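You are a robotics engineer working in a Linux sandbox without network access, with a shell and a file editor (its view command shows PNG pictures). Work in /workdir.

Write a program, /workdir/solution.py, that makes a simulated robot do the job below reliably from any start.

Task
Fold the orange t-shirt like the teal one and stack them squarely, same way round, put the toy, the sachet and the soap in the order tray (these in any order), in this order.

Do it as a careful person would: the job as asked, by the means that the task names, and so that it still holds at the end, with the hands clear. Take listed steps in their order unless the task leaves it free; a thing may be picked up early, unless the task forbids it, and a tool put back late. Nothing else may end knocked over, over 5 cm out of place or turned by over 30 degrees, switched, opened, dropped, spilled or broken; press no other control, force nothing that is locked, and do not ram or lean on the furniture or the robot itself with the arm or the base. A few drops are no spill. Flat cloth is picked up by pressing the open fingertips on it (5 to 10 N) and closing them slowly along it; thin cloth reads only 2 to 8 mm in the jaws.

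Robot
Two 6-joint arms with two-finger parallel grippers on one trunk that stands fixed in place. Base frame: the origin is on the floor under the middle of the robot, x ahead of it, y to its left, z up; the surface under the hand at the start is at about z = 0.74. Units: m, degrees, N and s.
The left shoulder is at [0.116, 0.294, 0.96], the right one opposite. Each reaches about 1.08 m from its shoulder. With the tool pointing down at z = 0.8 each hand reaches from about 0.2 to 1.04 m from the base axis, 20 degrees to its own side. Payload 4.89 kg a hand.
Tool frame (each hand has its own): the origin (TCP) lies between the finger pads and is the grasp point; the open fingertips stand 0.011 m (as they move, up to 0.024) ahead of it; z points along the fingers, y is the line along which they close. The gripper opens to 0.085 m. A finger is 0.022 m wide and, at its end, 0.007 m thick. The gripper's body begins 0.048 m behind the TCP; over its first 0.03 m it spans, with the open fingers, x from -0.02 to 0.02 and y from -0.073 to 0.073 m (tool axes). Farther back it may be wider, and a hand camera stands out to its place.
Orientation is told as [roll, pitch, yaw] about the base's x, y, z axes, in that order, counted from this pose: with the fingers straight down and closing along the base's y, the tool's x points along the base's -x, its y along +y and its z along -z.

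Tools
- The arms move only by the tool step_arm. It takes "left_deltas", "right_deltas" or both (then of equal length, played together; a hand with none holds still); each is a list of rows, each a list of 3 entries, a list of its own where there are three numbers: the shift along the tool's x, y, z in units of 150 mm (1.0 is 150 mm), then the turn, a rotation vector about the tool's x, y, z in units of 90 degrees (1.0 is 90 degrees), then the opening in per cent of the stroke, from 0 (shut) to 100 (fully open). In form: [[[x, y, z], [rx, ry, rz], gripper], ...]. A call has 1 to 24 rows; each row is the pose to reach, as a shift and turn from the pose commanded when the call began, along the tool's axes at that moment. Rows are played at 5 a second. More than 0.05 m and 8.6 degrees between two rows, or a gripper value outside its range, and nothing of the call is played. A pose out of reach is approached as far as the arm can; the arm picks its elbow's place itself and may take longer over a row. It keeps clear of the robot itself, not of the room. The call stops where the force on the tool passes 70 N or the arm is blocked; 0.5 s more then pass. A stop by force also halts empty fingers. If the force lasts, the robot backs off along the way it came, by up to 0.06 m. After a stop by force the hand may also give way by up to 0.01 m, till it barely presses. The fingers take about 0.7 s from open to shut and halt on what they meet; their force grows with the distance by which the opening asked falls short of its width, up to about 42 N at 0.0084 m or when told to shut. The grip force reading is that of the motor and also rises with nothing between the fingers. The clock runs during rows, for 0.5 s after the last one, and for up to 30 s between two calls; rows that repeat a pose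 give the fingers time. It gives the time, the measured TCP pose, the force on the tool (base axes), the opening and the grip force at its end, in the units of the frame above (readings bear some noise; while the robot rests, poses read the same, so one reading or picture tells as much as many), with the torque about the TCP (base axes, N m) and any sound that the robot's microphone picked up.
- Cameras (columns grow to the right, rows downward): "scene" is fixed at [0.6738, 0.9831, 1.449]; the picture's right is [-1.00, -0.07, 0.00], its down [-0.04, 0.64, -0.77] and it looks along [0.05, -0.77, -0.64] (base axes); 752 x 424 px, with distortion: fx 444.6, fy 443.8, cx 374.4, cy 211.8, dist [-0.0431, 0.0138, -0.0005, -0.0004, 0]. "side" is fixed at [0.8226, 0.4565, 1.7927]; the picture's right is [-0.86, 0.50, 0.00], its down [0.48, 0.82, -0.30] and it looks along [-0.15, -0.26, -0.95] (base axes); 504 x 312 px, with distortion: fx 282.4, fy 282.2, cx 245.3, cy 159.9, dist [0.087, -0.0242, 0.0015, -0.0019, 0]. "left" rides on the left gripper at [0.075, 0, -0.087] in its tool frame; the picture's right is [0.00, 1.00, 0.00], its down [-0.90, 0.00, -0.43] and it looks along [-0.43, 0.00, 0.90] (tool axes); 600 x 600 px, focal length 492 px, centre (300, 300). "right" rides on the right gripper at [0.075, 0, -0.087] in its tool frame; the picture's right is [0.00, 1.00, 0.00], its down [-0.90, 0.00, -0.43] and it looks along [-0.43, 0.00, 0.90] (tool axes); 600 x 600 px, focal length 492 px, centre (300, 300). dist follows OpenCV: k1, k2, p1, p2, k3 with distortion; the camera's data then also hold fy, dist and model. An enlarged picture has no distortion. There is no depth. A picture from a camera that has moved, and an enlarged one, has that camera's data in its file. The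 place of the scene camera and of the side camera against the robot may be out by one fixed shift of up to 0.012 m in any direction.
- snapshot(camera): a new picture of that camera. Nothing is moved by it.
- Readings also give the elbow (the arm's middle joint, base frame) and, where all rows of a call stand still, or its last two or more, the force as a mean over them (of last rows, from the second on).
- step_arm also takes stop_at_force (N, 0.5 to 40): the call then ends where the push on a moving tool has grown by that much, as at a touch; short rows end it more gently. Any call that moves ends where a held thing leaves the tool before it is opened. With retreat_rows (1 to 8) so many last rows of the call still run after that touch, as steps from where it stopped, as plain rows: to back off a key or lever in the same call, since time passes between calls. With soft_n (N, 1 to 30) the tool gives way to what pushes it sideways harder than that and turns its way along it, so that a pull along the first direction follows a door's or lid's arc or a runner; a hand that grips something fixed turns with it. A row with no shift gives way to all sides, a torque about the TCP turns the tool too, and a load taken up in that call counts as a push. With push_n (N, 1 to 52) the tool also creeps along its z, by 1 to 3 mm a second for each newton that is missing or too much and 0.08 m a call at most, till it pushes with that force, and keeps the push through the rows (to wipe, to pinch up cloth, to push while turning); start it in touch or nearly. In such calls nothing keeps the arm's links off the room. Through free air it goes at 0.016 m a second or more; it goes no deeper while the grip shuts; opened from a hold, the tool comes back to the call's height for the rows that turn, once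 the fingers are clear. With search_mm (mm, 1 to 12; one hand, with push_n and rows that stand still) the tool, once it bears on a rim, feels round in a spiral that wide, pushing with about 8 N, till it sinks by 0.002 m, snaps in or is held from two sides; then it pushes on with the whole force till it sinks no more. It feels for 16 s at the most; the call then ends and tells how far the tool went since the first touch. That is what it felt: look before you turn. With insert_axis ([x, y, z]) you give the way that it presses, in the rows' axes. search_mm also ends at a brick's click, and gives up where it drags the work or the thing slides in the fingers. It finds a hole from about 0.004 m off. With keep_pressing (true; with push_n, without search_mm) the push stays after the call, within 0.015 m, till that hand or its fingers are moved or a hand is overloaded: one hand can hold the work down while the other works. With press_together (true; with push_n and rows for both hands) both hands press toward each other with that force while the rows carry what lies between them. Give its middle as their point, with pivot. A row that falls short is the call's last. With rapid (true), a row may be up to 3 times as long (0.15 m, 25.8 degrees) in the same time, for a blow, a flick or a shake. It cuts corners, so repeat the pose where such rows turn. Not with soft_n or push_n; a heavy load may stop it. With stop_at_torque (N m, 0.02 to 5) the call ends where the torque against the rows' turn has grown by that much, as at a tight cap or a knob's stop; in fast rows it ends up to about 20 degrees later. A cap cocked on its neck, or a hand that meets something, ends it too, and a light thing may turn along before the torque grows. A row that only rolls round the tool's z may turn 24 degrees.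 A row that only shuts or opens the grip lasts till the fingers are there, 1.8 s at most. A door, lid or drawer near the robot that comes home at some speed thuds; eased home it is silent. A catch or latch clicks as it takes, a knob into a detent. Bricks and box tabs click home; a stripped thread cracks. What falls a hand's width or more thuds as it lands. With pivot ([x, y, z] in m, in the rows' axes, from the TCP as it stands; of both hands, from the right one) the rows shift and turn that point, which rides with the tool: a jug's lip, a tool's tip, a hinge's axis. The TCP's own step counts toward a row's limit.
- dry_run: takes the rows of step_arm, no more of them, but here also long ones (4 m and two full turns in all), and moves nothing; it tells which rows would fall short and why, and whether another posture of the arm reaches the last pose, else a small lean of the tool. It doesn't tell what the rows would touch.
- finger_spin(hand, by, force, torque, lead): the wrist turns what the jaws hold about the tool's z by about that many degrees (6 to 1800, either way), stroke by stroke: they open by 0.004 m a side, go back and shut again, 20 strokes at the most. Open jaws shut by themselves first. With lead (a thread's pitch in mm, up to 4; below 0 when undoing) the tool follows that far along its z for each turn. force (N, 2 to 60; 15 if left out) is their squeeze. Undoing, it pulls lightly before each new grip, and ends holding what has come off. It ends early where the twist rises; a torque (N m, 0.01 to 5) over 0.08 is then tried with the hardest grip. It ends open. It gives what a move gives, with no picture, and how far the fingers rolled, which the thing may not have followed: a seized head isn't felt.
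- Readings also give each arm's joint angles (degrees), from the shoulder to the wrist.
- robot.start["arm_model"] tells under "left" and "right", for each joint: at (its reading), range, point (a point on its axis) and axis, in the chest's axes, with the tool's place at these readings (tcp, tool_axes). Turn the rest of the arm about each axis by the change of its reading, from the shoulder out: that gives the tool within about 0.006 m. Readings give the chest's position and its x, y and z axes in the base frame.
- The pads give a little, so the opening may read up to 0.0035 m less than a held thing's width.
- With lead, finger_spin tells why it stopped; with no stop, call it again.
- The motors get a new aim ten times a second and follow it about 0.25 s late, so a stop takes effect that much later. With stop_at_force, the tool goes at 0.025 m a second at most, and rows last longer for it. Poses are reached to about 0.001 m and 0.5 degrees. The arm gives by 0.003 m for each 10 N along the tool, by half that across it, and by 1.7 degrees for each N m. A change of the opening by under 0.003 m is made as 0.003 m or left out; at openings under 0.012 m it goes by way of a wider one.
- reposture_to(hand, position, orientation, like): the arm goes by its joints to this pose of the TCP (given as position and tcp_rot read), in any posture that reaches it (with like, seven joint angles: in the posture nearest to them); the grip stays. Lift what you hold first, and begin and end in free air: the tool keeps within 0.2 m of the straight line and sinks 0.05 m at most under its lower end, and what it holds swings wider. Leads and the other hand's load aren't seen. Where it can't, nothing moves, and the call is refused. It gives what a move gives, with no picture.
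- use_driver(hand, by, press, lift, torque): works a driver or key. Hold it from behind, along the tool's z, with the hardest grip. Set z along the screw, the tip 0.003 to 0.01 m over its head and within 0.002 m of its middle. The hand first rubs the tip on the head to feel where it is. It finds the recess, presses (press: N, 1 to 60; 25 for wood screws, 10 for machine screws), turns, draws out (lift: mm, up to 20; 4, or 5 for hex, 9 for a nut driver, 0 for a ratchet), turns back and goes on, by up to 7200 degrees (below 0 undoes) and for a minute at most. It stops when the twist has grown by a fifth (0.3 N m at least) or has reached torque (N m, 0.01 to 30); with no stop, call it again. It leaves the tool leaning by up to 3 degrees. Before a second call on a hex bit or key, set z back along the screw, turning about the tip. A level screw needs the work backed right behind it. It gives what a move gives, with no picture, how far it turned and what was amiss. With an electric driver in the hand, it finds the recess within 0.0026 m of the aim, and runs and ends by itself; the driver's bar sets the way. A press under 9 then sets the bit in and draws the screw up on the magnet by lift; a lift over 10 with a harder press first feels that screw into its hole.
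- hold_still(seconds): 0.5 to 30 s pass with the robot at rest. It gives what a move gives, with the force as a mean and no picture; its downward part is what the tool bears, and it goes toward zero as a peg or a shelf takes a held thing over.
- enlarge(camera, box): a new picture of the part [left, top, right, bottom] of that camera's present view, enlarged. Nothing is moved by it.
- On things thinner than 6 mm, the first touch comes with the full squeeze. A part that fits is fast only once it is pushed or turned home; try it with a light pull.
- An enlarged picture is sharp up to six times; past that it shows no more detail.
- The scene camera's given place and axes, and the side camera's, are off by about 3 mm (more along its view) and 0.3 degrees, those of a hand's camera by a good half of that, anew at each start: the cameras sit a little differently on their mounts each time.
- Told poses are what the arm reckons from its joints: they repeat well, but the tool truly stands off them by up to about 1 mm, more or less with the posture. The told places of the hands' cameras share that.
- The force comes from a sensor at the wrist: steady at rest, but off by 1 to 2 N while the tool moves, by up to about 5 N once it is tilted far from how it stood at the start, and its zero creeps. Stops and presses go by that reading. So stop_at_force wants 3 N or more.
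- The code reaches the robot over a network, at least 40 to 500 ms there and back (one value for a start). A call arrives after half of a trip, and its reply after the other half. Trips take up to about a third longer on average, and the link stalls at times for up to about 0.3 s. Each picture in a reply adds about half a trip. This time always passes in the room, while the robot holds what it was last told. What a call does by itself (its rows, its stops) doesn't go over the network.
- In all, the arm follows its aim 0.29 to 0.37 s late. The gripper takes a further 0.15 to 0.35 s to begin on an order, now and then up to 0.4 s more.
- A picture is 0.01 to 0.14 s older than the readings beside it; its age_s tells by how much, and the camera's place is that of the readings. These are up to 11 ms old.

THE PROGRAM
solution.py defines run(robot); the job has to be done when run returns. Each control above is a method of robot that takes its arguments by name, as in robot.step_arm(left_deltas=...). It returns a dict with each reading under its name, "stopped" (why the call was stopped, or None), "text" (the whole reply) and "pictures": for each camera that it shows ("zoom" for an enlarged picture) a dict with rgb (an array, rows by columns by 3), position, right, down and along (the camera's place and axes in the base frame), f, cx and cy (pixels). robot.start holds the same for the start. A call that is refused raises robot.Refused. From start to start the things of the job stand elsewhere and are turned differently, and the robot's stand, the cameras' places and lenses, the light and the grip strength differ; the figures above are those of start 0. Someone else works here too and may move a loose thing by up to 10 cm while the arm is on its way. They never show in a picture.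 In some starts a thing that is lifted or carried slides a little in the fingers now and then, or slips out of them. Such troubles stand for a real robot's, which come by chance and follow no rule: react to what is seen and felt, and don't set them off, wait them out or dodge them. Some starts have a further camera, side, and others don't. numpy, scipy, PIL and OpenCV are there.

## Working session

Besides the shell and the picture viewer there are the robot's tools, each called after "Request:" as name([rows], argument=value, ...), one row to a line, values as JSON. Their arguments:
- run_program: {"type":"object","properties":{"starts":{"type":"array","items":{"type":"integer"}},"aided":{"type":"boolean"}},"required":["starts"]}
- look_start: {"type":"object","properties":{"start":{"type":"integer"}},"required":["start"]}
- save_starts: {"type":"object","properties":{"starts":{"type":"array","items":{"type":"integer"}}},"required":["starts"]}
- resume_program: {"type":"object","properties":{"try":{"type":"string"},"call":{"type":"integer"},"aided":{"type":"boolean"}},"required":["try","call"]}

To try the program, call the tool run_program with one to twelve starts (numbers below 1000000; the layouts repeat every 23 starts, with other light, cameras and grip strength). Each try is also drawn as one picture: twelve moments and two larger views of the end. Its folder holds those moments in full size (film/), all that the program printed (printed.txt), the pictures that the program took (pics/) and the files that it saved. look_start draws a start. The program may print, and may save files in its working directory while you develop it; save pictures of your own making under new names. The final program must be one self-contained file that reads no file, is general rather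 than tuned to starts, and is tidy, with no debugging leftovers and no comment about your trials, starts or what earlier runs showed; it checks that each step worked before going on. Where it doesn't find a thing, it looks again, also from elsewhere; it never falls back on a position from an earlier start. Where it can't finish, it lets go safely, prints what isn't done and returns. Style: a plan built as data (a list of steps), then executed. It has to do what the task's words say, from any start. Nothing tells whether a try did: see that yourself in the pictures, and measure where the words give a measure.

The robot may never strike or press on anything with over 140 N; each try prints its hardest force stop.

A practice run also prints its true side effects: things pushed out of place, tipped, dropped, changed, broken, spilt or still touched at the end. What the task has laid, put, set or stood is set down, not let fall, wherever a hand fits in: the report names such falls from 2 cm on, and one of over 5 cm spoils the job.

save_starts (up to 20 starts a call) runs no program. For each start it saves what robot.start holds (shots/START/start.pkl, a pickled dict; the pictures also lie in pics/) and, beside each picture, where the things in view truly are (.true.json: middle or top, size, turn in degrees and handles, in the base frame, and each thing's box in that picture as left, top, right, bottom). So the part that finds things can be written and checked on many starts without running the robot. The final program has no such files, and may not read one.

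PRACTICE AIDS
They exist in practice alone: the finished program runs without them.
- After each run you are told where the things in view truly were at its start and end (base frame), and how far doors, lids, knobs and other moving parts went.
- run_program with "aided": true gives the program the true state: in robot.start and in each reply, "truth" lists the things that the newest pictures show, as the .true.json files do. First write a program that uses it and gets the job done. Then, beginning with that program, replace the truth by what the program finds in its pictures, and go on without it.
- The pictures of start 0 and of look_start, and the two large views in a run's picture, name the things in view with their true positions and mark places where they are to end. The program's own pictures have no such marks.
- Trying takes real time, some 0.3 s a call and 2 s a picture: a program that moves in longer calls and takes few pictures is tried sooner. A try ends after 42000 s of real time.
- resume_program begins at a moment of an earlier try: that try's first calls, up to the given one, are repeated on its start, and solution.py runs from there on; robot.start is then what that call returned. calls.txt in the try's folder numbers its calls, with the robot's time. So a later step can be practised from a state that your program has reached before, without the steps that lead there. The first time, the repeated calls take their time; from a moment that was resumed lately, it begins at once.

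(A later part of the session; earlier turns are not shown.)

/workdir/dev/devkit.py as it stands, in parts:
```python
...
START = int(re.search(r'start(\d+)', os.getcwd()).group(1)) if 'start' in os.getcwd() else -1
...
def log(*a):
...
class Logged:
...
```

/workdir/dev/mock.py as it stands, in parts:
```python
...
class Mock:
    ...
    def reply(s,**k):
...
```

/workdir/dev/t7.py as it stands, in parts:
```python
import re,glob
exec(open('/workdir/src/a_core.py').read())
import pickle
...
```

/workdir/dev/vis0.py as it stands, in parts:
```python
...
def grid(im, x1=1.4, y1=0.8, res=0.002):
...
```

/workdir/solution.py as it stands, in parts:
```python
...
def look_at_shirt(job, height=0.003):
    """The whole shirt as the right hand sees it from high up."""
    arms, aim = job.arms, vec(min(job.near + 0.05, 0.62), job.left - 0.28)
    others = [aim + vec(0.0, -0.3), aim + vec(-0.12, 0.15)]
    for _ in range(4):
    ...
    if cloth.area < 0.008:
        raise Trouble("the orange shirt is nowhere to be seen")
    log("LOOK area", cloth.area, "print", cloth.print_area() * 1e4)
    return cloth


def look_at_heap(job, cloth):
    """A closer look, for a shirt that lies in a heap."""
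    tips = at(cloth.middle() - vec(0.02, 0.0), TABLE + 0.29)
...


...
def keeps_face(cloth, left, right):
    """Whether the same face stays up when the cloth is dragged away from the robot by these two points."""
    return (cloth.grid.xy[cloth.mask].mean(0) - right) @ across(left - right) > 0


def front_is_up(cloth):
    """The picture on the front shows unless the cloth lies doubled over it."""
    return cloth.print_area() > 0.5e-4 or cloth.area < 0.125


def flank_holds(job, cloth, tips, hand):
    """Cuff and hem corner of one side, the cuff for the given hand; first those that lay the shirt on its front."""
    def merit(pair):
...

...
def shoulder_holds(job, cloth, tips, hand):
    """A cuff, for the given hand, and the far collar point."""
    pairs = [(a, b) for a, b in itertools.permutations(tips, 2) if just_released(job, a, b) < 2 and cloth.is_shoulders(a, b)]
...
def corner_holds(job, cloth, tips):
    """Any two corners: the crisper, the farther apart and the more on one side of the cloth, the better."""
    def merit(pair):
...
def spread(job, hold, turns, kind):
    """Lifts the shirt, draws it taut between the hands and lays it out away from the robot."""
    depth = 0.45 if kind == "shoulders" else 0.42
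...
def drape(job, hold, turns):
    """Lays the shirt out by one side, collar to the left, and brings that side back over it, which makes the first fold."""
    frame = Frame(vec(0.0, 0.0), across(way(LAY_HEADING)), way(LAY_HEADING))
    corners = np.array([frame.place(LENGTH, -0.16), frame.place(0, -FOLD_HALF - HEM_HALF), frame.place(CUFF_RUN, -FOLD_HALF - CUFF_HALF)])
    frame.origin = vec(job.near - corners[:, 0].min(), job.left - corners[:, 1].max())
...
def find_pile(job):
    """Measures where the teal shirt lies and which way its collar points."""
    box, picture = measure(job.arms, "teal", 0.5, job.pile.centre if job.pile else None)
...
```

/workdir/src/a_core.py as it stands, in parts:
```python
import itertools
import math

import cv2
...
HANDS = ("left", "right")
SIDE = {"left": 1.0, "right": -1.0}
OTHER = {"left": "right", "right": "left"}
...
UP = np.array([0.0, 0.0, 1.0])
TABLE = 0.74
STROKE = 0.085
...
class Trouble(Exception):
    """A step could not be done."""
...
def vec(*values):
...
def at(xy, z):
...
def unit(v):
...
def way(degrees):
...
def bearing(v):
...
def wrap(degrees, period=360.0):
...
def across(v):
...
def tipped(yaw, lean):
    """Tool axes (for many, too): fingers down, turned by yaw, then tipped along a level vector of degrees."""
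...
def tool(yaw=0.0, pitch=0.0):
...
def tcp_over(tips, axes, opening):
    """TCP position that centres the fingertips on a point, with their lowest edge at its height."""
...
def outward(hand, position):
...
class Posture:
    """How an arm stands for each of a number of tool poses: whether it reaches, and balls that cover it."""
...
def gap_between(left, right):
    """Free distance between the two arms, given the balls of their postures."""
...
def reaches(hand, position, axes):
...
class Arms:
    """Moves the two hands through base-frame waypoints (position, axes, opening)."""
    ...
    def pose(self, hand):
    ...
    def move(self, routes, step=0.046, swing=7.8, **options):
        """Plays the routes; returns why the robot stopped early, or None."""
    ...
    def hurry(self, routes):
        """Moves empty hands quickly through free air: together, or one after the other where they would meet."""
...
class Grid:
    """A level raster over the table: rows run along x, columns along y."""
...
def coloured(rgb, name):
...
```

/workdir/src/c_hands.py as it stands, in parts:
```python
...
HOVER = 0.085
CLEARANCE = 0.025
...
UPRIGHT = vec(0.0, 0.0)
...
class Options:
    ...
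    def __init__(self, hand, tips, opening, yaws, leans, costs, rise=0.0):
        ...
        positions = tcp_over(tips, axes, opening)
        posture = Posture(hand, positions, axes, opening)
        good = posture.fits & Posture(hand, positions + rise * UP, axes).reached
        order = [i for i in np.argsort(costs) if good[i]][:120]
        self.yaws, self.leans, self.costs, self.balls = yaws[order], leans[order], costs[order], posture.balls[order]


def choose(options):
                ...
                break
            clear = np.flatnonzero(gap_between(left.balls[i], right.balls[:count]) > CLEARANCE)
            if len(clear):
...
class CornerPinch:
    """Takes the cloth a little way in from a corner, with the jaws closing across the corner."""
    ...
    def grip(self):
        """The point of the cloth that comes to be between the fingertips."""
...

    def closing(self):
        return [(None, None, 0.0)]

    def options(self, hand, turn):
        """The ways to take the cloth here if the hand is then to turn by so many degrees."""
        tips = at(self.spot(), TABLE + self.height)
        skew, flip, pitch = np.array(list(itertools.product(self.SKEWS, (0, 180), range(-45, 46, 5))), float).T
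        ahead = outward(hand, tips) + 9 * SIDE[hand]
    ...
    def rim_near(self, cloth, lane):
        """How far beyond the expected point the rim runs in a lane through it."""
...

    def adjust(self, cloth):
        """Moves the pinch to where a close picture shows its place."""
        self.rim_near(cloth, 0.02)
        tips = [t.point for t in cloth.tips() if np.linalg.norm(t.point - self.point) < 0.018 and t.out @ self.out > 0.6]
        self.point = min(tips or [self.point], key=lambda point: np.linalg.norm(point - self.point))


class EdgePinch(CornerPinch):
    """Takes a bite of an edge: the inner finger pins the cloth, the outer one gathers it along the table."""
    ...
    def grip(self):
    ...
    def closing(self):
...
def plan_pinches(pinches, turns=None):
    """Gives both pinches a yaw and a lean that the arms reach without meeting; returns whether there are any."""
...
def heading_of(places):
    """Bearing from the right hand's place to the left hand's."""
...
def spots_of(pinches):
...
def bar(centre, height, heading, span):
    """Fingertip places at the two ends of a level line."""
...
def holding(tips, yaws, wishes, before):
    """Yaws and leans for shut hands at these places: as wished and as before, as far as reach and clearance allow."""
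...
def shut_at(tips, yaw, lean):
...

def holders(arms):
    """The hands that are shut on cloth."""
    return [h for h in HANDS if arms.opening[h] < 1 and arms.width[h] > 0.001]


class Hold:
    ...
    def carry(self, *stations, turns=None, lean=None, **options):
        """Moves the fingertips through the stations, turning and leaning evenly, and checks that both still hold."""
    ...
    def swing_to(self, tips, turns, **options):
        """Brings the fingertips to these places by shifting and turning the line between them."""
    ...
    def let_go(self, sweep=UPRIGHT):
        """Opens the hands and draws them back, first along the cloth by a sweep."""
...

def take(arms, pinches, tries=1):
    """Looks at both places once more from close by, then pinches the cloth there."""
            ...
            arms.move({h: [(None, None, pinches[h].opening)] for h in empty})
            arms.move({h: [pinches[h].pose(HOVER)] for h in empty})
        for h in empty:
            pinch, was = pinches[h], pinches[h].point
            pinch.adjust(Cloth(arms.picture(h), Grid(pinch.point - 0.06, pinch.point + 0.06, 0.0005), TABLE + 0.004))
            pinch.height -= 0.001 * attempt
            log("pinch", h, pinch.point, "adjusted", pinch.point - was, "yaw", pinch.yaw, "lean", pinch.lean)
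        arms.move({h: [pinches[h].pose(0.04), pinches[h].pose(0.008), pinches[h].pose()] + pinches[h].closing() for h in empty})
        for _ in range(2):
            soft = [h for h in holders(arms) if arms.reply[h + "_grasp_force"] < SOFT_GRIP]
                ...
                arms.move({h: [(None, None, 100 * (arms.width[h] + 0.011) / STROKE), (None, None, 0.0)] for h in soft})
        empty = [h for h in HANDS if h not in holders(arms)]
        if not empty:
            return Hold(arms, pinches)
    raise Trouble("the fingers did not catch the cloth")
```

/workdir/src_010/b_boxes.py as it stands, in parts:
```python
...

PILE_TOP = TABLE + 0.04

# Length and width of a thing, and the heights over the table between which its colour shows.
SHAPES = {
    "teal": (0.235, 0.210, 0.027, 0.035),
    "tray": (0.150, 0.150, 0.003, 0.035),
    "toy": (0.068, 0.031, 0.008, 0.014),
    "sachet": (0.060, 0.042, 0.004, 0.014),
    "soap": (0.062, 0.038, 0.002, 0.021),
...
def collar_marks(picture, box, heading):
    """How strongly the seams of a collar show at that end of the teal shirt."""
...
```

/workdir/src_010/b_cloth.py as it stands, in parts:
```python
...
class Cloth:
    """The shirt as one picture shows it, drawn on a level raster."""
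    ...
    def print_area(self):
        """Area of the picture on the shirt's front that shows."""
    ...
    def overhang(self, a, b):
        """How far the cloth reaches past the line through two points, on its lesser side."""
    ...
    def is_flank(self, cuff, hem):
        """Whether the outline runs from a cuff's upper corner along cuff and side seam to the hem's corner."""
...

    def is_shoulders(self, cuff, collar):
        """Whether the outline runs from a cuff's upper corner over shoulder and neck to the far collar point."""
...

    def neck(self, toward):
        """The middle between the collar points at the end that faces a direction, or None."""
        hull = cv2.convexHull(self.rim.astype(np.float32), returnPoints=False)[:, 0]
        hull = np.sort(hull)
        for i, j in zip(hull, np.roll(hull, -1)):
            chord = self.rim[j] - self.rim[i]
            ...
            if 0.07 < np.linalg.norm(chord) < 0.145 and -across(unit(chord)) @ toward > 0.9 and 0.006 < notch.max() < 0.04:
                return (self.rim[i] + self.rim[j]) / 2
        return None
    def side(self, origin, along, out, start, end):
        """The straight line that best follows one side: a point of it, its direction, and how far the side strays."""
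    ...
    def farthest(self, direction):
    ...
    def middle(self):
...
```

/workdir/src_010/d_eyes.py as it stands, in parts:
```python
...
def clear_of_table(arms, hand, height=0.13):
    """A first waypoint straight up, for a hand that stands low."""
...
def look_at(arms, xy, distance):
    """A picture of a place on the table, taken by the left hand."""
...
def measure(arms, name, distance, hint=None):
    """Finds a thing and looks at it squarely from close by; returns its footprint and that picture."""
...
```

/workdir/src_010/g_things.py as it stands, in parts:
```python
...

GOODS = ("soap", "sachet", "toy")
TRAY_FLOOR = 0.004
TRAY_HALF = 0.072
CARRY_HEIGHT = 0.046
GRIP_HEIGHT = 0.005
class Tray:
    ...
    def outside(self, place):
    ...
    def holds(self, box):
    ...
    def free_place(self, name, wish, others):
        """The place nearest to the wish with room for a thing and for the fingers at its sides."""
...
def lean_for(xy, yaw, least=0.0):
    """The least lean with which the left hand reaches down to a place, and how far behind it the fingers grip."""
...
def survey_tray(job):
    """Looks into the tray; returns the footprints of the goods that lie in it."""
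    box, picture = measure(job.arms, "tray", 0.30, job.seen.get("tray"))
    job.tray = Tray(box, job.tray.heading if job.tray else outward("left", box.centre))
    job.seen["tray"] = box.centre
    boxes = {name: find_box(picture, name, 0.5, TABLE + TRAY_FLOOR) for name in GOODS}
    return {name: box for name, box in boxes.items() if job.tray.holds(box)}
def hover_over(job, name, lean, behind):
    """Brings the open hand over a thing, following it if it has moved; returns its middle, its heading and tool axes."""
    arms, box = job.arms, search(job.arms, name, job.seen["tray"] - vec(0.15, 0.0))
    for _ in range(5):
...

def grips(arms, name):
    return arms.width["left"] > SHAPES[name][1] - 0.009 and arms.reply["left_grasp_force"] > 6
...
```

View /workdir/dev/t.png

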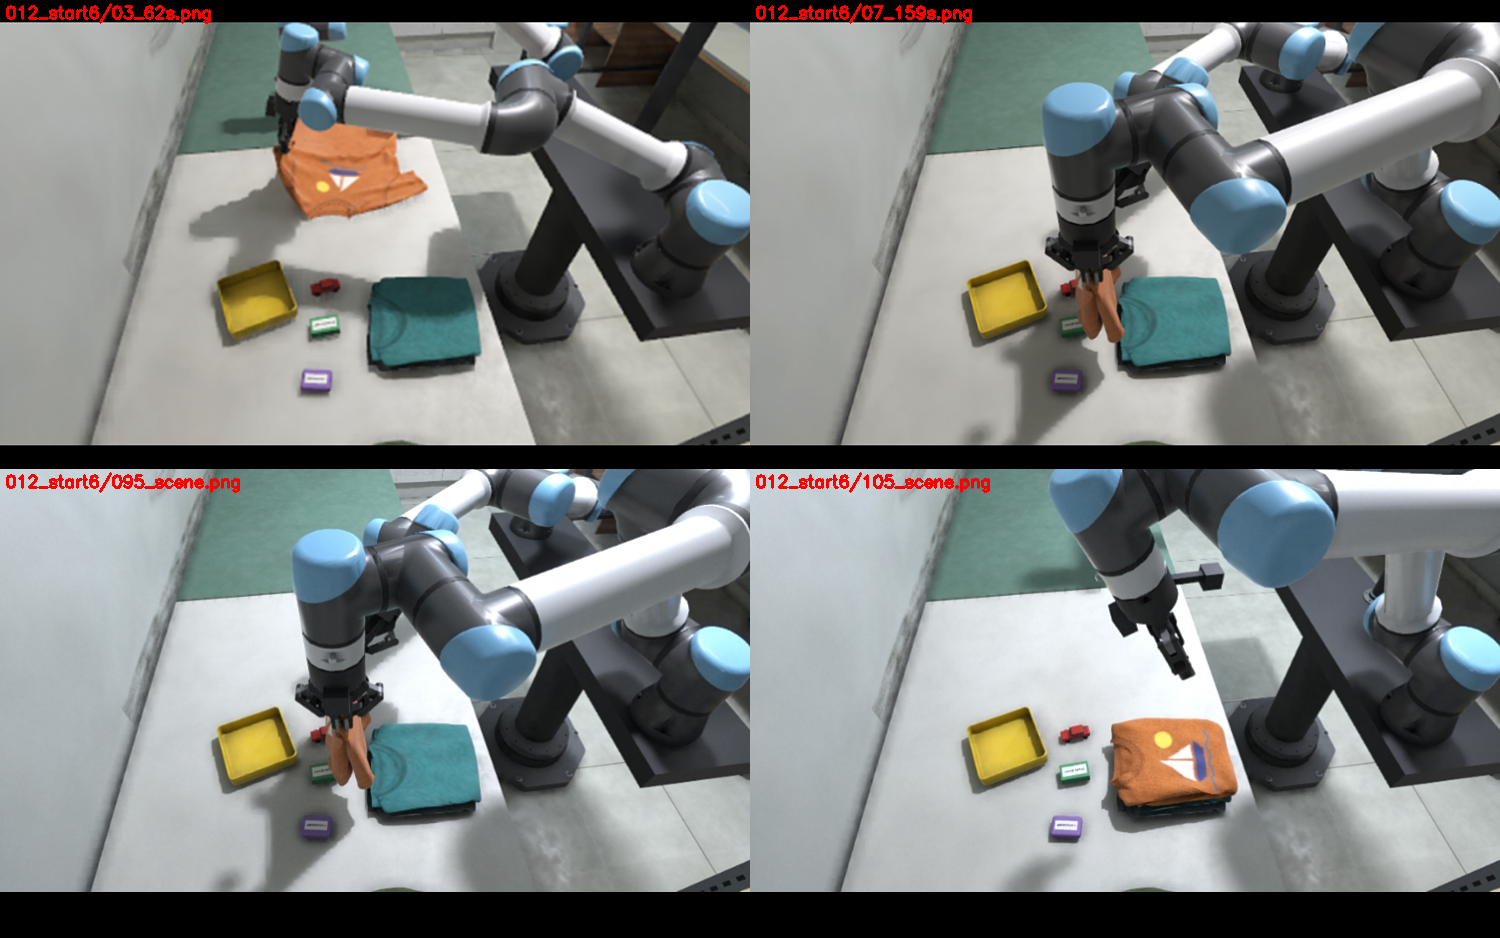

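```bash
cd /workdir; cp -r src src_012; cp dev/e7.py src_012/e7.py.txt
python3 - <<'E'
import re
def sub(f,a,b):
    s=open(f).read(); assert s.count(a)==1,(f,a,s.count(a)); open(f,'w').write(s.replace(a,b))
f='src/c_hands.py'
sub(f,'''        posture = Posture(hand, positions, axes, opening)
        good = posture.fits & Posture(hand, positions + rise * UP, axes).reached
        order = [i for i in np.argsort(costs) if good[i]][:120]
        self.yaws, self.leans, self.costs, self.balls = yaws[order], leans[order], costs[order], posture.balls[order]
''','''        low, raised = (Posture(hand, positions + height * UP, axes, opening) for height in (0.0, rise))
        order = [i for i in np.argsort(costs) if low.fits[i] and raised.reached[i]][:120]
        self.yaws, self.leans, self.costs = yaws[order], leans[order], costs[order]
        self.balls = np.stack([low.balls[order], raised.balls[order]], 1)
''')
sub(f,"gap_between(left.balls[i], right.balls[:count]) > CLEARANCE","gap_between(left.balls[i], right.balls[:count]).min(1) > CLEARANCE")
sub(f,'''    def closing(self):
        return [(None, None, 0.0)]
''','''    def closing(self):
        return [(None, None, 0.0)]

    def deepen(self):
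        self.inset += 0.004
        self.height -= 0.0007
''')
sub(f,'''    def adjust(self, cloth):
        self.point = self.point + self.rim_near(cloth, 0.01) * self.out


def lag(height):
    """How far the cloth on the table is drawn toward a hand that lifts its edge so high."""
    return max(height - 0.03, 0.3 * height)
''','''    def deepen(self):
        self.height -= 0.0007

    def adjust(self, cloth):
        self.point = self.point + self.rim_near(cloth, 0.01) * self.out
''')
sub(f,'''def holders(arms):
    """The hands that are shut on cloth."""
    return [h for h in HANDS if arms.opening[h] < 1 and arms.width[h] > 0.001]
''','''def holders(arms, thickness=0.0006):
    """The hands that are shut on cloth."""
    return [h for h in HANDS if arms.opening[h] < 1 and arms.width[h] > thickness]
''')
sub(f,'''            arms.move({h: [pinches[h].pose(HOVER)] for h in empty})
        for h in empty:
            pinch, was = pinches[h], pinches[h].point
            pinch.adjust(Cloth(arms.picture(h), Grid(pinch.point - 0.06, pinch.point + 0.06, 0.0005), TABLE + 0.004))
            pinch.height -= 0.001 * attempt
            log("pinch", h, pinch.point, "adjusted", pinch.point - was, "yaw", pinch.yaw, "lean", pinch.lean)
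''','''            arms.move({h: [pinches[h].pose(HOVER)] for h in empty})
        for h in empty:
            pinch = pinches[h]
            pinch.adjust(Cloth(arms.picture(h), Grid(pinch.point - 0.06, pinch.point + 0.06, 0.0005), TABLE + 0.004))
            if attempt:
                pinch.deepen()
            log("pinch", h, pinch.point, "yaw", pinch.yaw, "lean", pinch.lean)
''')
sub(f,"empty = [h for h in HANDS if h not in holders(arms)]","empty = [h for h in HANDS if h not in holders(arms, 0.0015)]")
sub(f,"def take(arms, pinches, tries=1):","def take(arms, pinches, tries):")
E
cat > src/e_open.py <<'E'


# ---------------------------------------------------------------- opening the shirt

# The shirt's pattern: how far its points lie from the middle line, and how far from the hem.
LENGTH = 0.465
HEM_HALF, CUFF_HALF = 0.173, 0.264
CUFF_RUN = 0.355
FLANK_SLANT = 14.3
FOLD_HALF = 0.102
DRAG_SKEW = 20.0
WORK = Grid((0.15, -0.85), (1.3, 0.35), 0.001)


class Frame:
    """Axes on the table: the run goes along the shirt toward its collar, the reach across it."""

    def __init__(self, origin, along, out):
        self.origin, self.along, self.out = origin, along, out

    def place(self, run, reach):
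        return self.origin + run * self.along + reach * self.out

    def read(self, points):
        return (points - self.origin) @ self.along, (points - self.origin) @ self.out


def park(job, hand):
    """A route to where a hand is out of the other's way."""
    return clear_of_table(job.arms, hand) + [(vec(job.near + 0.04, job.left - 0.12 + 0.3 * SIDE[hand], 1.09), tool(), 100)]


def find_pile(job):
    """Measures where the teal shirt lies and which way its collar points."""
    box, picture = measure(job.arms, "teal", 0.5, job.pile.origin if job.pile else None)
    heading = max((box.yaw + turn for turn in (0, 90, 180, 270)),
                  key=lambda heading: collar_marks(picture, box, heading) + 0.005 * math.cos(math.radians(heading)))
    job.pile = Frame(box.centre, way(heading), across(way(heading)))
    log("PILE", box.centre, heading)
    return box


def find_room(job):
    """Marks out the free part of the table, to the right of the pile."""
    job.arms.hurry({"right": park(job, "right")})
    front, right = find_pile(job).corners().min(0)
    job.edge, job.near, job.left = front - 0.03, max(front + 0.01, 0.48), min(right - 0.06, 0.12)


def look_at_shirt(job, height=0.003):
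    """The whole shirt as the right hand sees it from high up."""
    arms, aim = job.arms, vec(min(job.near + 0.05, 0.62), job.left - 0.28)
    others = [aim + vec(0.0, -0.3), aim + vec(-0.12, 0.15)]
    for _ in range(4):
        arms.hurry({"right": clear_of_table(arms, "right") + [(at(aim, TABLE + 0.59), tool(), 100)], "left": park(job, "left")})
        cloth = Cloth(arms.picture("right"), WORK, TABLE + height)
        if cloth.area < 0.008:
            aim = others.pop(0) if others else aim
        elif cloth.area > 0.05 and abs(cloth.middle()[1] - aim[1]) > 0.09 and -0.6 < cloth.middle()[1] < 0.0:
            aim = vec(aim[0], cloth.middle()[1])
        else:
            break
    if cloth.area < 0.008:
        raise Trouble("the orange shirt is nowhere to be seen")
    log("LOOK area", cloth.area, "print", cloth.print_area() * 1e4)
    return cloth


def look_at_heap(job, cloth):
    """A closer look, for a shirt that lies in a heap."""
    tips = at(cloth.middle() - vec(0.02, 0.0), TABLE + 0.29)
    axes = next((axes for axes in (tipped(0.0, lean * way(outward("right", tips))) for lean in np.arange(0.0, 40.0, 2.5))
                 if reaches("right", tips, axes)), None)
    if axes is None:
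        return cloth
    job.arms.hurry({"right": [(tips + 0.02 * UP, axes, 100)], "left": [(vec(0.55, 0.42, 1.08),)]})
    closer = Cloth(job.arms.picture("right"), WORK, TABLE + 0.003)
    return closer if closer.area > 0.6 * cloth.area else cloth


def look_at_pile(job):
    """What the left hand sees of the orange shirt on the pile and round it."""
    arms, centre = job.arms, job.pile.origin
    arms.hurry({"right": [(arms.position["right"] + 0.04 * UP,)] + park(job, "right"),
                "left": [(at(arms.position["left"], max(arms.position["left"][2], TABLE + 0.28)),)]})
    return Cloth(look_at(arms, centre, 0.5), Grid(centre - 0.25, centre + 0.25, 0.001), PILE_TOP + 0.014)


def lay_in_lane(job):
    """Lifts the cloth that the hands hold and lays it out on the free part of the table."""
    arms, hands = job.arms, holders(job.arms)
    for free in set(HANDS) - set(hands):
        arms.hurry({free: [(arms.position[free] + 0.05 * UP, None, 100), (vec(job.near + 0.05, 0.5 * SIDE[free] - 0.1, 1.1), tool())]})
    span = np.linalg.norm((arms.position["left"] - arms.position["right"])[:2]) if len(hands) == 2 else 0.0
    yaws = {h: outward(h, arms.position[h]) + 9 * SIDE[h] - Posture(h, *arms.pose(h)).roll[0] for h in hands}
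    upright = {h: UPRIGHT for h in hands}
    route = {h: [(at(arms.position[h], max(arms.position[h][2], TABLE + 0.3)),)] for h in hands}
    for x, height in ((job.near, 0.42), (min(job.near + 0.38, 0.9), 0.02)):
        tips = bar(vec(x, job.left - 0.25), height, 90, span)
        for h, chosen in holding({h: tips[h] for h in hands}, yaws, upright, upright).items():
            route[h].append(shut_at(tips[h], *chosen))
    arms.move(route, swing=14)


def fetch(job, cloth):
    """Pinches the shirt with one hand, away from its rim and from the pile's, and brings it to the free part of the table."""
    arms = job.arms
    run, reach = job.pile.read(cloth.grid.xy)
    off_rim = np.abs(np.maximum(np.abs(run) - PILE_HALF[0], np.abs(reach) - PILE_HALF[1]))
    score = np.minimum(ndimage.distance_transform_edt(cloth.mask) * cloth.grid.cell, 0.05) + np.minimum(off_rim, 0.04) + run / 100
    spot = cloth.grid.place(np.unravel_index(np.argmax(score * cloth.mask), score.shape))
    hand = "left" if spot[1] > 0 else "right"
    axes = tipped(*holding({hand: at(spot, TABLE)}, {hand: outward(hand, spot)}, {hand: UPRIGHT}, {hand: UPRIGHT})[hand])
    low = tcp_over(at(spot, TABLE), axes, 50.0)
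    arms.hurry({hand: [(low + 0.11 * UP, axes, 50.0)], OTHER[hand]: park(job, OTHER[hand])})
    arms.move({hand: [(low,)]}, stop_at_force=5)
    arms.move({hand: [(None, None, 0.0, 6), (None, None, 0.0)]})
    if not holders(arms):
        raise Trouble("the fingers did not catch the cloth")
    lay_in_lane(job)
    open_hands(arms)


def just_tried(job, *tips):
    return sum(any(np.linalg.norm(tip.point - place) < 0.06 for place in job.tried) for tip in tips)


def keeps_face(cloth, left, right):
    """Whether the same face stays up when the cloth is dragged away from the robot by these two points."""
    return (cloth.grid.xy[cloth.mask].mean(0) - right) @ across(left - right) > 0


def front_is_up(cloth):
    """The picture on the front shows unless the cloth lies doubled over it."""
    return cloth.print_area() > 0.5e-4 or cloth.area < 0.125


def flank_holds(job, cloth, tips, hand):
    """Cuff and hem corner of one side, the cuff for the given hand; first those that lay the shirt on its front."""
    def merit(pair):
        cuff, hem = pair
        return cuff.quality + hem.quality + 2 * (keeps_face(cloth, cuff.point, hem.point) != front_is_up(cloth))

    flanks = [(a, b) for a, b in itertools.permutations(tips, 2) if cloth.area > 0.10
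              and min(a.quality, b.quality) > 0.15 and just_tried(job, a, b) < 2 and cloth.is_flank(a, b)]
    for cuff, hem in sorted(flanks, key=merit, reverse=True):
        yield "drape" if hand == "left" else "flank", {hand: cuff, OTHER[hand]: hem}


def shoulder_holds(job, cloth, tips, hand):
    """A cuff, for the given hand, and the far collar point."""
    pairs = [(a, b) for a, b in itertools.permutations(tips, 2) if just_tried(job, a, b) < 2 and cloth.is_shoulders(a, b)]
    for cuff, collar in sorted(pairs, key=lambda pair: -pair[0].quality - pair[1].quality):
        yield "shoulders", {hand: cuff, OTHER[hand]: collar}


def corner_holds(job, cloth, tips):
    """Any two corners: the crisper, the farther apart and the more on one side of the cloth, the better."""
    def merit(pair):
        a, b = pair
        return (sum(min(t.quality, 0.45) / 0.45 for t in pair) + 5 * min(np.linalg.norm(a.point - b.point), 0.3)
                - 40 * cloth.area * cloth.overhang(a.point, b.point) - (0.0, 0.1, 1.0)[just_tried(job, a, b)]
                - abs(wrap(bearing(a.point - b.point) - 90)) / 600 - (a.point[0] + b.point[0]) / 4)

    pairs = [(a, b) for a, b in itertools.permutations(tips, 2) if np.linalg.norm(a.point - b.point) > 0.14]
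    for left, right in sorted(pairs, key=merit, reverse=True):
        yield "corners", {"left": left, "right": right}


def choose_hold(job, cloth):
    """The most useful pair of corners that both hands can take, and how far each hand is then to turn; or None."""
    tips = [tip for tip in cloth.tips() if tip.point[0] > job.edge]
    log("tips", [(np.round(t.point, 3).tolist(), round(t.angle), round(float(t.quality), 2)) for t in tips])
    for kind, corners in itertools.chain(flank_holds(job, cloth, tips, "left"), shoulder_holds(job, cloth, tips, "left"),
                                         shoulder_holds(job, cloth, tips, "right"), flank_holds(job, cloth, tips, "right"),
                                         corner_holds(job, cloth, tips)):
        pinches = {h: CornerPinch(corners[h].point, corners[h].out, 0.015, 40.0) for h in HANDS}
        heading = heading_of(spots_of(pinches))
        if abs(heading - 90) > 120:
            continue
        if kind == "drape":
            slant = -FLANK_SLANT if keeps_face(cloth, corners["left"].point, corners["right"].point) else FLANK_SLANT
            turns = {h: 84 + slant - heading for h in HANDS}
        else:
            turns = {h: 90 - heading if kind == "flank" else wrap(90 * SIDE[h] - bearing(pinches[h].out)) for h in HANDS}
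        if plan_pinches(pinches, turns):
            log("HOLD", kind, [p.point.round(3).tolist() for p in pinches.values()], [round(p.yaw) for p in pinches.values()], turns)
            return kind, pinches, turns
    return None


def spread(job, hold, turns, kind):
    """Lifts the shirt, draws it taut between the hands and lays it out away from the robot."""
    depth = 0.45 if kind == "shoulders" else 0.42
    y = job.left - (0.25 if kind == "shoulders" else 0.30)
    end = vec(min(job.near + depth - 0.03, 0.97), y)
    start = vec(end[0] - depth - 0.09, y)
    hold.swing_to(bar(start, depth, 90, max(np.linalg.norm(hold.grips["left"] - hold.grips["right"]) - 0.02, 0.2)), turns, swing=14)
    hold.carry(bar(start, depth, 90, 0.6), stop_at_force=3.5)
    span = np.linalg.norm(np.subtract(*hold.tips().values())) - 0.015
    log("taut", span)
    hold.carry(bar(start + vec(0.01, 0.0), depth - 0.02, 90, span), bar((start + end) / 2, depth / 2, 90, span), bar(end, 0.011, 90, span))
    hold.let_go()
    job.tried = [tips[:2] for tips in bar(end, 0.0, 90, span).values()]


def drape(job, hold, turns):
    """Lays the shirt out by one side, collar to the left, and brings that side back over it, which makes the first fold.

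    It is dragged aslant, toward its hem, so that the collar trails and comes to lie flat."""
    frame = Frame(vec(job.near + FOLD_HALF + CUFF_HALF, job.left - LENGTH - 0.015), way(90), way(0))
    run = {"left": CUFF_RUN - 0.004, "right": 0.008}
    flap = {"left": CUFF_HALF - FOLD_HALF - 0.014, "right": HEM_HALF - FOLD_HALF - 0.011}
    flat = {h: frame.place(run[h], flap[h]) for h in HANDS}

    def dragged(height, short, skew):
        pull = way(-skew)
        higher = {h: (flat[h] - flat["left"]) @ pull for h in HANDS}
        return {h: at(flat[h] - (short + 0.6 * higher[h]) * pull, TABLE + height + higher[h]) for h in HANDS}

    def folded(part, height):
        return {h: at(frame.place(run[h], -part * (flap[h] + 0.005)), TABLE + 0.013 + height * flap[h]) for h in HANDS}

    hold.swing_to(dragged(0.53, 0.66, DRAG_SKEW), turns, swing=14)
    hold.carry(*(dragged(height, short, DRAG_SKEW) for height, short in ((0.40, 0.51), (0.27, 0.32), (0.14, 0.15))), dragged(0.14, 0.11, 0))
    hold.carry(folded(0.0, 0.8), folded(0.55, 0.52), folded(0.9, 0.18), folded(1.0, 0.0), step=0.035)
    hold.let_go()
    job.tried = [tips[:2] for tips in folded(1.0, 0.0).values()]
    job.frame = frame


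def lay_out(job):
    """Takes the shirt by the best two corners that show and lays it out; by cuff and hem, that makes the first fold too."""
    job.frame = None
    if job.near_pile:
        cloth = look_at_pile(job)
        job.near_pile = np.sum(cloth.mask & (cloth.grid.xy[..., 1] > job.left + 0.04)) * cloth.grid.cell ** 2 > 0.003
        if job.near_pile:
            return fetch(job, cloth)
    cloth = look_at_shirt(job)
    chosen = choose_hold(job, look_at_heap(job, cloth) if cloth.area < 0.055 else cloth)
    if chosen is None:
        return fetch(job, cloth)
    kind, pinches, turns = chosen
    job.tried = [pinch.point for pinch in pinches.values()]
    hold = take(job.arms, pinches, 2)
    return drape(job, hold, turns) if kind == "drape" else spread(job, hold, turns, kind)
E
cat > src/f_fold.py <<'E'


# ---------------------------------------------------------------- folding and stacking

HEM_BITE, FOLD_BITE = 0.028, 0.03
HEM_BEYOND = 0.008
CUFF_SLACK = 0.03


def along_far_fold(cloth, frame):
    """The frame set on the far fold and the hem as they lie, and how far that fold strays from a straight line."""
    run, _ = frame.read(cloth.rim)
    origin, along, stray = cloth.side(frame.origin, frame.along, frame.out, run.min() + 0.05, run.max() - 0.07)
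    frame = Frame(origin, along, -across(along))
    run, reach = frame.read(cloth.rim)
    hem = (run < run.min() + 0.06) & (reach < -0.04) & (reach > -0.17)
    if not hem.any():
        raise Trouble("the hem is not where it should be")
    frame.origin = frame.place(np.median(run[hem]), 0.0)
    return frame, stray


def lies_ready(job):
    """Whether the shirt lies on its front, straight, with the far side folded in as far as it should be."""
    if job.frame is None:
        return False
    cloth = job.cloth = look_at_shirt(job)
    frame, stray = along_far_fold(cloth, job.frame)
    collar = cloth.collar(frame.along)
    cuff = frame.read(cloth.farthest(-frame.out))
    hem = frame.read(cloth.farthest(-frame.out - frame.along))
    log("READY stray", stray, "collar", None if collar is None else np.array(frame.read(collar)).T.ravel(), "cuff", np.array(cuff), "hem", np.array(hem), "moved", np.array(job.frame.read(frame.origin)), "turn", wrap(bearing(frame.along) - bearing(job.frame.along)))
    if collar is None or cloth.print_area() > 2e-4:
        return False
    runs, reaches_ = frame.read(collar)
    job.frame, job.half = frame, -reaches_.mean()
    return (stray < 0.02 and abs(runs.mean() - LENGTH) < 0.025 and np.ptp(runs) < 0.035 and abs(job.half - FOLD_HALF) < 0.018
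            and abs(cuff[1] + job.half + CUFF_HALF) < 0.04 and abs(hem[1] + FOLD_HALF + HEM_HALF) < 0.04 and abs(hem[0]) < 0.045)


def corner_pinch(cloth, direction, tilt):
    """A pinch at the corner that stands out most in a direction."""
    point = cloth.farthest(direction)
    tips = [tip for tip in cloth.tips() if np.linalg.norm(tip.point - point) < 0.015]
    point, out = (tips[0].point, tips[0].out) if tips else (point, unit(direction))
    return CornerPinch(point, out, 0.015 if tilt == 0 else 0.017, 38.0, tilt)


def take_at(arms, choices, turn=0.0):
    """Takes the cloth with the first pair of pinches that the arms can reach."""
    for pinches in choices:
        if plan_pinches(pinches, {h: turn for h in HANDS}):
            return take(arms, pinches, 3)
    raise Trouble("the edges of the shirt cannot be reached")


def read_grips(frame, hold):
    """Run and reach of each hand's grip."""
    return (dict(zip(HANDS, both)) for both in frame.read(np.array([hold.grips[h] for h in HANDS])))


def fold_near_side(job):
    """Draws the shirt smooth and toward the robot by its near cuff and hem corner, then folds that side in."""
    cloth, frame = job.cloth, job.frame
    hold = take_at(job.arms, ({"left": corner_pinch(cloth, 0.2 * frame.along - frame.out, tilt),
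                               "right": corner_pinch(cloth, -frame.along - frame.out, tilt)} for tilt in (25, 0)))
    runs, grips = read_grips(frame, hold)
    runs["right"] = min(runs["right"], 0.018)
    fold = -np.clip(2 * job.half, 0.2, 0.208) - 0.005
    shift = max(0.04, frame.place(0.0, fold)[0] - max(job.edge + 0.055, 0.505))
    hold.carry(*({h: at(frame.place(runs[h], grips[h] - drawn), TABLE + height) for h in HANDS}
                 for drawn, height in ((0.008, 0.016), (shift, 0.02))), step=0.03)
    flap = {h: fold - grips[h] for h in HANDS}
    slack, rest = {"left": CUFF_SLACK, "right": 0.004}, {"left": 0.018, "right": 0.008}

    def folded(part, height):
        return {h: at(frame.place(runs[h], fold - shift + part * flap[h] - max(part, 0.0) * slack[h]),
                      TABLE + rest[h] + height * flap[h]) for h in HANDS}

    hold.carry(folded(-0.6, 0.5), folded(0.0, 0.75), folded(0.55, 0.52), folded(0.9, 0.18), folded(1.0, 0.0), step=0.035, lean=-30 * frame.out)
    hold.let_go(0.012 * frame.out)
    log("NEAR fold", fold, "shift", shift)


def lies_square(job, height, length):
    """Whether the shirt lies with two straight sides, as wide as the pile and of this length; sets the frame in its middle."""
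    cloth = job.cloth = look_at_shirt(job, height)
    frame = job.frame
    run, _ = frame.read(cloth.rim)
    far, near = (cloth.side(frame.origin, frame.along, out, run.min() + 0.04, run.max() - 0.06) for out in (frame.out, -frame.out))
    along = unit(far[1] + near[1])
    frame = Frame((far[0] + near[0]) / 2, along, -across(along))
    run, reach = frame.read(cloth.rim)
    frame.origin = frame.place((run.min() + run.max()) / 2, 0.0)
    widths = np.array([np.subtract(*sides_near(cloth, frame, end)) @ frame.out for end in (-along, along)])
    log("SQUARE length", np.ptp(run), "widths", widths, "all", np.ptp(reach), "stray", far[2], near[2], "fill", cloth.area / (np.ptp(run) * np.ptp(reach)), "at", frame.origin, bearing(along), "collar", None if cloth.collar(along) is None else np.array(frame.read(cloth.collar(along))).T.ravel())
    square = (abs(np.ptp(run) - length) < 0.03 and np.abs(widths - 2 * FOLD_HALF).max() < 0.028 and np.ptp(reach) < 0.245
              and max(far[2], near[2]) < 0.018 and cloth.area > 0.8 * np.ptp(run) * np.ptp(reach) and cloth.print_area() < 2e-4)
    if square:
        job.frame, job.length = frame, np.ptp(run)
    return square


def lies_as_strip(job):
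    return lies_square(job, 0.008, LENGTH + 0.012)


def lies_as_packet(job):
    return lies_square(job, 0.014, LENGTH / 2)


def sides_near(cloth, frame, end):
    """The points of the far and of the near side that stand out most, a little way from one end."""
    band = cloth.rim[np.abs(cloth.rim @ end - (cloth.rim @ end).max() + 0.06) < 0.03]
    return band[np.argmax(band @ frame.out)], band[np.argmin(band @ frame.out)]


def end_pinches(cloth, frame, far_hand, bite, thickness, tilt):
    """Pinches of the end that lies opposite the collar, a little way in from its two sides."""
    far, near = sides_near(cloth, frame, -frame.along)
    return {far_hand: EdgePinch(cloth, far - 0.028 * frame.out, -frame.along, bite, thickness, tilt),
            OTHER[far_hand]: EdgePinch(cloth, near + 0.028 * frame.out, -frame.along, bite, thickness, tilt)}


def fold_in_half(job):
    """Takes the strip by its hem and lays the hem on the collar."""
    cloth, frame = job.cloth, job.frame
    collar = cloth.collar(frame.along)
    goal = (job.length / 2 - 0.008 if collar is None else frame.read(collar)[0].mean()) + HEM_BEYOND - HEM_BITE + 0.003
    hold = take_at(job.arms, (end_pinches(cloth, frame, "right", HEM_BITE, 0.004, tilt) for tilt in (20, 6, 0, -8)))
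    runs, grips = read_grips(frame, hold)
    aside = frame.read(sum(sides_near(cloth, frame, frame.along)) / 2)[1] - np.mean(list(grips.values()))

    def station(part, height):
        return {h: at(frame.place(runs[h] + part * (goal - runs[h]), grips[h] + part * aside), TABLE + height) for h in HANDS}

    hold.carry(station(0.02, 0.035), station(0.2, 0.12), station(0.5, 0.17), station(0.78, 0.125), station(0.95, 0.055), station(1.0, 0.018),
               step=0.04, lean=UPRIGHT)
    hold.let_go(0.012 * frame.along)


def stack(job):
    """Takes the packet by its fold, turns it while it hangs and lays it on the pile with its other face up."""
    cloth, frame = job.cloth, job.frame
    find_pile(job)
    pile, turn = job.pile, wrap(bearing(job.pile.along) - bearing(-frame.along))
    hold = take_at(job.arms, (end_pinches(cloth, frame, "left", FOLD_BITE, 0.009, tilt) for tilt in (10, 20, 0)), turn)
    runs, grips = read_grips(frame, hold)
    hang, top = job.length / 2 - np.mean(list(runs.values())), PILE_TOP - TABLE

    def station(where, ahead, height):
        return {h: at(where.place(runs[h] + ahead, grips[h]), TABLE + height) for h in HANDS}

    hold.carry(station(frame, 0.0, 0.035), station(frame, 0.2 * hang, 0.55 * hang), station(frame, 0.6 * hang, hang + top + 0.02),
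               step=0.04, lean=UPRIGHT)
    job.near_pile = True
    target = Frame(pile.place(-0.006, 0.0), pile.along, pile.out)
    hold.swing_to(station(target, hang + 0.045, top + hang + 0.03), {h: turn for h in HANDS}, step=0.04)
    log("SEEN", job.arms.picture("scene")["f"])
    hold.carry(station(target, hang + 0.005, top + hang - 0.015), station(target, 0.6 * hang, top + 0.65 * hang),
               station(target, 0.3 * hang, top + 0.38 * hang), station(target, 0.1 * hang, top + 0.16 * hang),
               station(target, 0.0, top + 0.012), step=0.03)
    hold.let_go(-0.04 * pile.along)


def lies_on_pile(job):
    """Whether the shirt covers the pile edge to edge, with the picture on its front showing."""
    if not job.near_pile:
        return False
    cloth = look_at_pile(job)
    if cloth.rim is None:
        return False
    run, reach = job.pile.read(cloth.rim)
    edges = np.array([[-run.min(), -reach.min()], [run.max(), reach.max()]])
    teal = np.sum(coloured(cloth.rgb, "teal") & ~cloth.mask) * cloth.grid.cell ** 2
    log("STACKED run", run.min(), run.max(), "reach", reach.min(), reach.max(), "size", edges.sum(0), "fill", cloth.area / np.prod(edges.sum(0)), "teal", teal, "print", cloth.print_area() * 1e4, job.arms.picture("scene")["f"])
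    return (np.abs(edges - PILE_HALF).max() < 0.027 and np.abs(edges.mean(0) - PILE_HALF).max() < 0.016
            and cloth.area > 0.78 * np.prod(edges.sum(0)) and teal < 0.009 and cloth.print_area() > 0.002)
E
python3 - <<'E'
def sub(f,a,b):
    s=open(f).read(); assert s.count(a)==1,(f,a,s.count(a)); open(f,'w').write(s.replace(a,b))
f='src/b_cloth.py'
sub(f,'''    def neck(self, toward):
        """The middle between the collar points at the end that faces a direction, or None."""
        hull = cv2.convexHull(self.rim.astype(np.float32), returnPoints=False)[:, 0]
        hull = np.sort(hull)
''','''    def collar(self, toward):
        """The two collar points at the end that faces a direction, or None."""
        hull = np.sort(cv2.convexHull(self.rim.astype(np.float32), returnPoints=False)[:, 0])
''')
sub(f,"return (self.rim[i] + self.rim[j]) / 2","return self.rim[[i, j]]")
sub('src/b_boxes.py',"PILE_TOP = TABLE + 0.04\n","PILE_TOP = TABLE + 0.04\nPILE_HALF = vec(0.122, 0.1075)\n")
f='src/c_hands.py'
open(f,'a').write('''

def open_hands(arms):
    """Opens both hands just enough to let go of anything and draws them back."""
    arms.move({h: [(None, None, min(100.0, max(42.0, 100 * (arms.width[h] + 0.007) / STROKE)))] for h in HANDS})
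    arms.move({h: [(arms.position[h] - 0.05 * arms.axes[h][:, 2],)] for h in HANDS})
''')
f='src/g_things.py'
sub(f,'''GOODS = ("soap", "sachet", "toy")
''','''# Where in the tray each of the goods is wanted, from its middle: away from the robot, and to the left.
GOODS = {"soap": (0.034, -0.003), "sachet": (-0.035, 0.034), "toy": (-0.028, -0.041)}
''')
sub(f,'''job.seen.get("tray"))''','''job.tray.centre if job.tray else None)''')
sub(f,'''    job.seen["tray"] = box.centre
''','')
sub(f,'job.seen["tray"] - vec(0.15, 0.0)','job.tray.centre - vec(0.15, 0.0)')
s=open(f).read(); s=s[:s.index('def grips(arms, name)')]
s+='''def squeezes(arms, force=1.0):
    """Whether the left hand holds one of the goods."""
    return arms.width["left"] > 0.01 and arms.reply["left_grasp_force"] > force


def pick_up(job, name, lean, behind):
    """Grips a thing no harder than needed and lifts it; returns where its near bottom edge is in tool axes."""
    arms, (length, width) = job.arms, SHAPES[name][:2]
    centre, yaw, axes = hover_over(job, name, lean, behind)
    low = tcp_over(at(centre - behind * way(yaw), TABLE + GRIP_HEIGHT), axes, 100 * width / STROKE)
    job.way_back = (low, axes)
    arms.move({"left": [(low + 0.03 * UP, axes, 100 * (width + 0.013) / STROKE, 4), (None, None, None, 2)]})
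    if arms.move({"left": [(low,)]}, stop_at_force=6):
        raise Trouble("the fingers met something beside the %s" % name)
    for asked in np.arange(width - 0.003, 0.012, -0.0035):
        arms.move({"left": [(None, None, 100 * asked / STROKE)]})
        if squeezes(arms, 6.0):
            arms.move({"left": [(low + CARRY_HEIGHT * UP, None, None, 3)]})
            break
    if not squeezes(arms) or arms.position["left"][2] < low[2] + CARRY_HEIGHT / 2:
        raise Trouble("the %s did not come up" % name)
    return axes.T @ (at(centre - length / 2 * way(yaw), TABLE) - low)


def put_back(job):
    """Brings the thing that the left hand holds back to where it was taken."""
    arms, (low, axes) = job.arms, job.way_back
    arms.move({"left": [(at(arms.position["left"], low[2] + CARRY_HEIGHT),), (low + CARRY_HEIGHT * UP, axes)]}, step=0.03)
    arms.move({"left": [(low + 0.001 * UP,)]}, stop_at_force=4)


def set_down(job, name, place, lean, heel):
    """Carries the held thing low over the rim and lowers it to the tray's floor."""
    arms, tray = job.arms, job.tray
    axes = tool(tray.heading, lean)
    low = at(tray.outside(place - vec(SHAPES[name][0] / 2, 0.0)), TABLE + TRAY_FLOOR + 0.001) - axes @ heel
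    arms.move({"left": [(low + (CARRY_HEIGHT - TRAY_FLOOR) * UP, axes)]}, step=0.03)
    if not squeezes(arms):
        raise Trouble("the %s slipped out of the fingers" % name)
    arms.move({"left": [(low,)]}, stop_at_force=4)
    if arms.position["left"][2] > low[2] + 0.012:
        raise Trouble("the %s met something on its way into the tray" % name)
    open_hands(arms, ["left"])


def put_in_tray(job, name):
    job.arms.hurry({"right": park(job, "right")})
    inside = survey_tray(job)
    if name not in inside:
        place = job.tray.free_place(name, vec(*GOODS[name]), inside.values())
        lean, behind = lean_for(job.tray.outside(place), job.tray.heading)
        log("PLACE", name, place, lean, behind, job.tray.centre, job.tray.heading, list(inside))
        set_down(job, name, place, lean, pick_up(job, name, min(lean, 10.0), behind))


def lies_in_tray(job, name):
    return name in survey_tray(job)
'''
open(f,'w').write(s)
f='src/c_hands.py'
sub(f,'''def open_hands(arms):
    """Opens both hands just enough to let go of anything and draws them back."""
    arms.move({h: [(None, None, min(100.0, max(42.0, 100 * (arms.width[h] + 0.007) / STROKE)))] for h in HANDS})
    arms.move({h: [(arms.position[h] - 0.05 * arms.axes[h][:, 2],)] for h in HANDS})
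''','''def open_hands(arms, hands=HANDS):
    """Opens the hands just enough to let go of anything and draws them back."""
    arms.move({h: [(None, None, np.clip(100 * (arms.width[h] + 0.007) / STROKE, 38.0, 100.0))] for h in hands})
    arms.move({h: [(arms.position[h] - 0.05 * arms.axes[h][:, 2],)] for h in hands})
''')
sub('src/a_core.py','''import itertools
import math
''','''"""Folds the orange t-shirt, stacks it on the teal one, and puts the soap, the sachet and the toy in the order tray."""

import itertools
import math
from collections import namedtuple
from functools import partial
''')
E
cat > src/h_plan.py <<'E'


# ---------------------------------------------------------------- the plan

Step = namedtuple("Step", "words act check needs_last tries")


class Job:
    """The arms, and what has been found out about the scene."""

    def __init__(self, robot):
        self.arms = Arms(robot)
        self.mishaps = (Trouble, robot.Refused)
        self.edge, self.near, self.left = 0.42, 0.48, 0.12      # the free part of the table, until it is measured
        self.pile = self.tray = self.cloth = self.frame = None
        self.half = self.length = self.way_back = None
        self.tried, self.near_pile = [], False


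def build_plan():
    shirt = [
        Step("find the teal shirt", find_room, lambda job: job.pile is not None, False, 3),
        Step("lay the orange shirt on its front and fold its far side in", lay_out, lies_ready, True, 20),
        Step("fold its near side in", fold_near_side, lies_as_strip, True, 5),
        Step("fold it in half", fold_in_half, lies_as_packet, True, 5),
        Step("stack it on the teal shirt", stack, lies_on_pile, True, 4),
    ]
    goods = [Step("put the %s in the tray" % name, partial(put_in_tray, name=name), partial(lies_in_tray, name=name), False, 8)
             for name in GOODS]
    return shirt + goods


def let_go_safely(job):
    """Sets down whatever the hands hold and draws them back."""
    arms = job.arms
    try:
        if any(arms.position[h][2] > PILE_TOP + 0.06 for h in holders(arms)):
            lay_in_lane(job)
        elif squeezes(arms) and not holders(arms):
            put_back(job)
    except job.mishaps as trouble:
        print("while letting go: %s" % trouble)
    open_hands(arms)


def worked(job, step):
    try:
        return step.check(job)
    except job.mishaps as trouble:
        print("%s: %s" % (step.words, trouble))
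        log("CHECK", trouble)
        return False


def execute(job, plan):
    """Does and checks step after step; after a failure it goes on from the last result that holds. Returns what isn't done."""
    tries, done, index = [step.tries for step in plan], [False] * len(plan), 0
    while index < len(plan):
        step = plan[index]
        if tries[index] == 0 or step.needs_last and not done[index - 1]:
            index += 1
            continue
        tries[index] -= 1
        log("STEP", index, step.words)
        try:
            step.act(job)
        except job.mishaps as trouble:
            print("%s: %s" % (step.words, trouble))
            log("TROUBLE", trouble)
            let_go_safely(job)
        done[index] = worked(job, step)
        if done[index]:
            index += 1
        elif tries[index]:
            while plan[index].needs_last and not worked(job, plan[index - 1]):
                index -= 1
                done[index] = False
    return [step.words for step, finished in zip(plan, done) if not finished]


def run(robot):
    job = Job(robot)
    undone = execute(job, build_plan())
    job.arms.hurry({h: park(job, h) for h in HANDS})
    print("not done: " + "; ".join(undone) if undone else "all done")
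E
cat > dev/e8.py <<'E'
DRAG_SKEW = (12.0, 18.0, 24.0, 30.0)[START % 4]
CUFF_SLACK = (0.03, 0.02, 0.012)[START % 3]
_run = run
def run(robot):
    log('VARIANT', DRAG_SKEW, CUFF_SLACK)
    if 'mock' in os.getcwd(): GOODS.clear()
    try: _run(Logged(robot))
    except Exception:
        log(traceback.format_exc()); print('EXC')
E
dev/build.sh dev/e8.py; grep -n "neck(\|released\|\.seen\b" src/*.py
```

```text
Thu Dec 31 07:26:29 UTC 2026
src/b_cloth.py:19:        self.rgb, self.seen = grid.view(picture, z)
```

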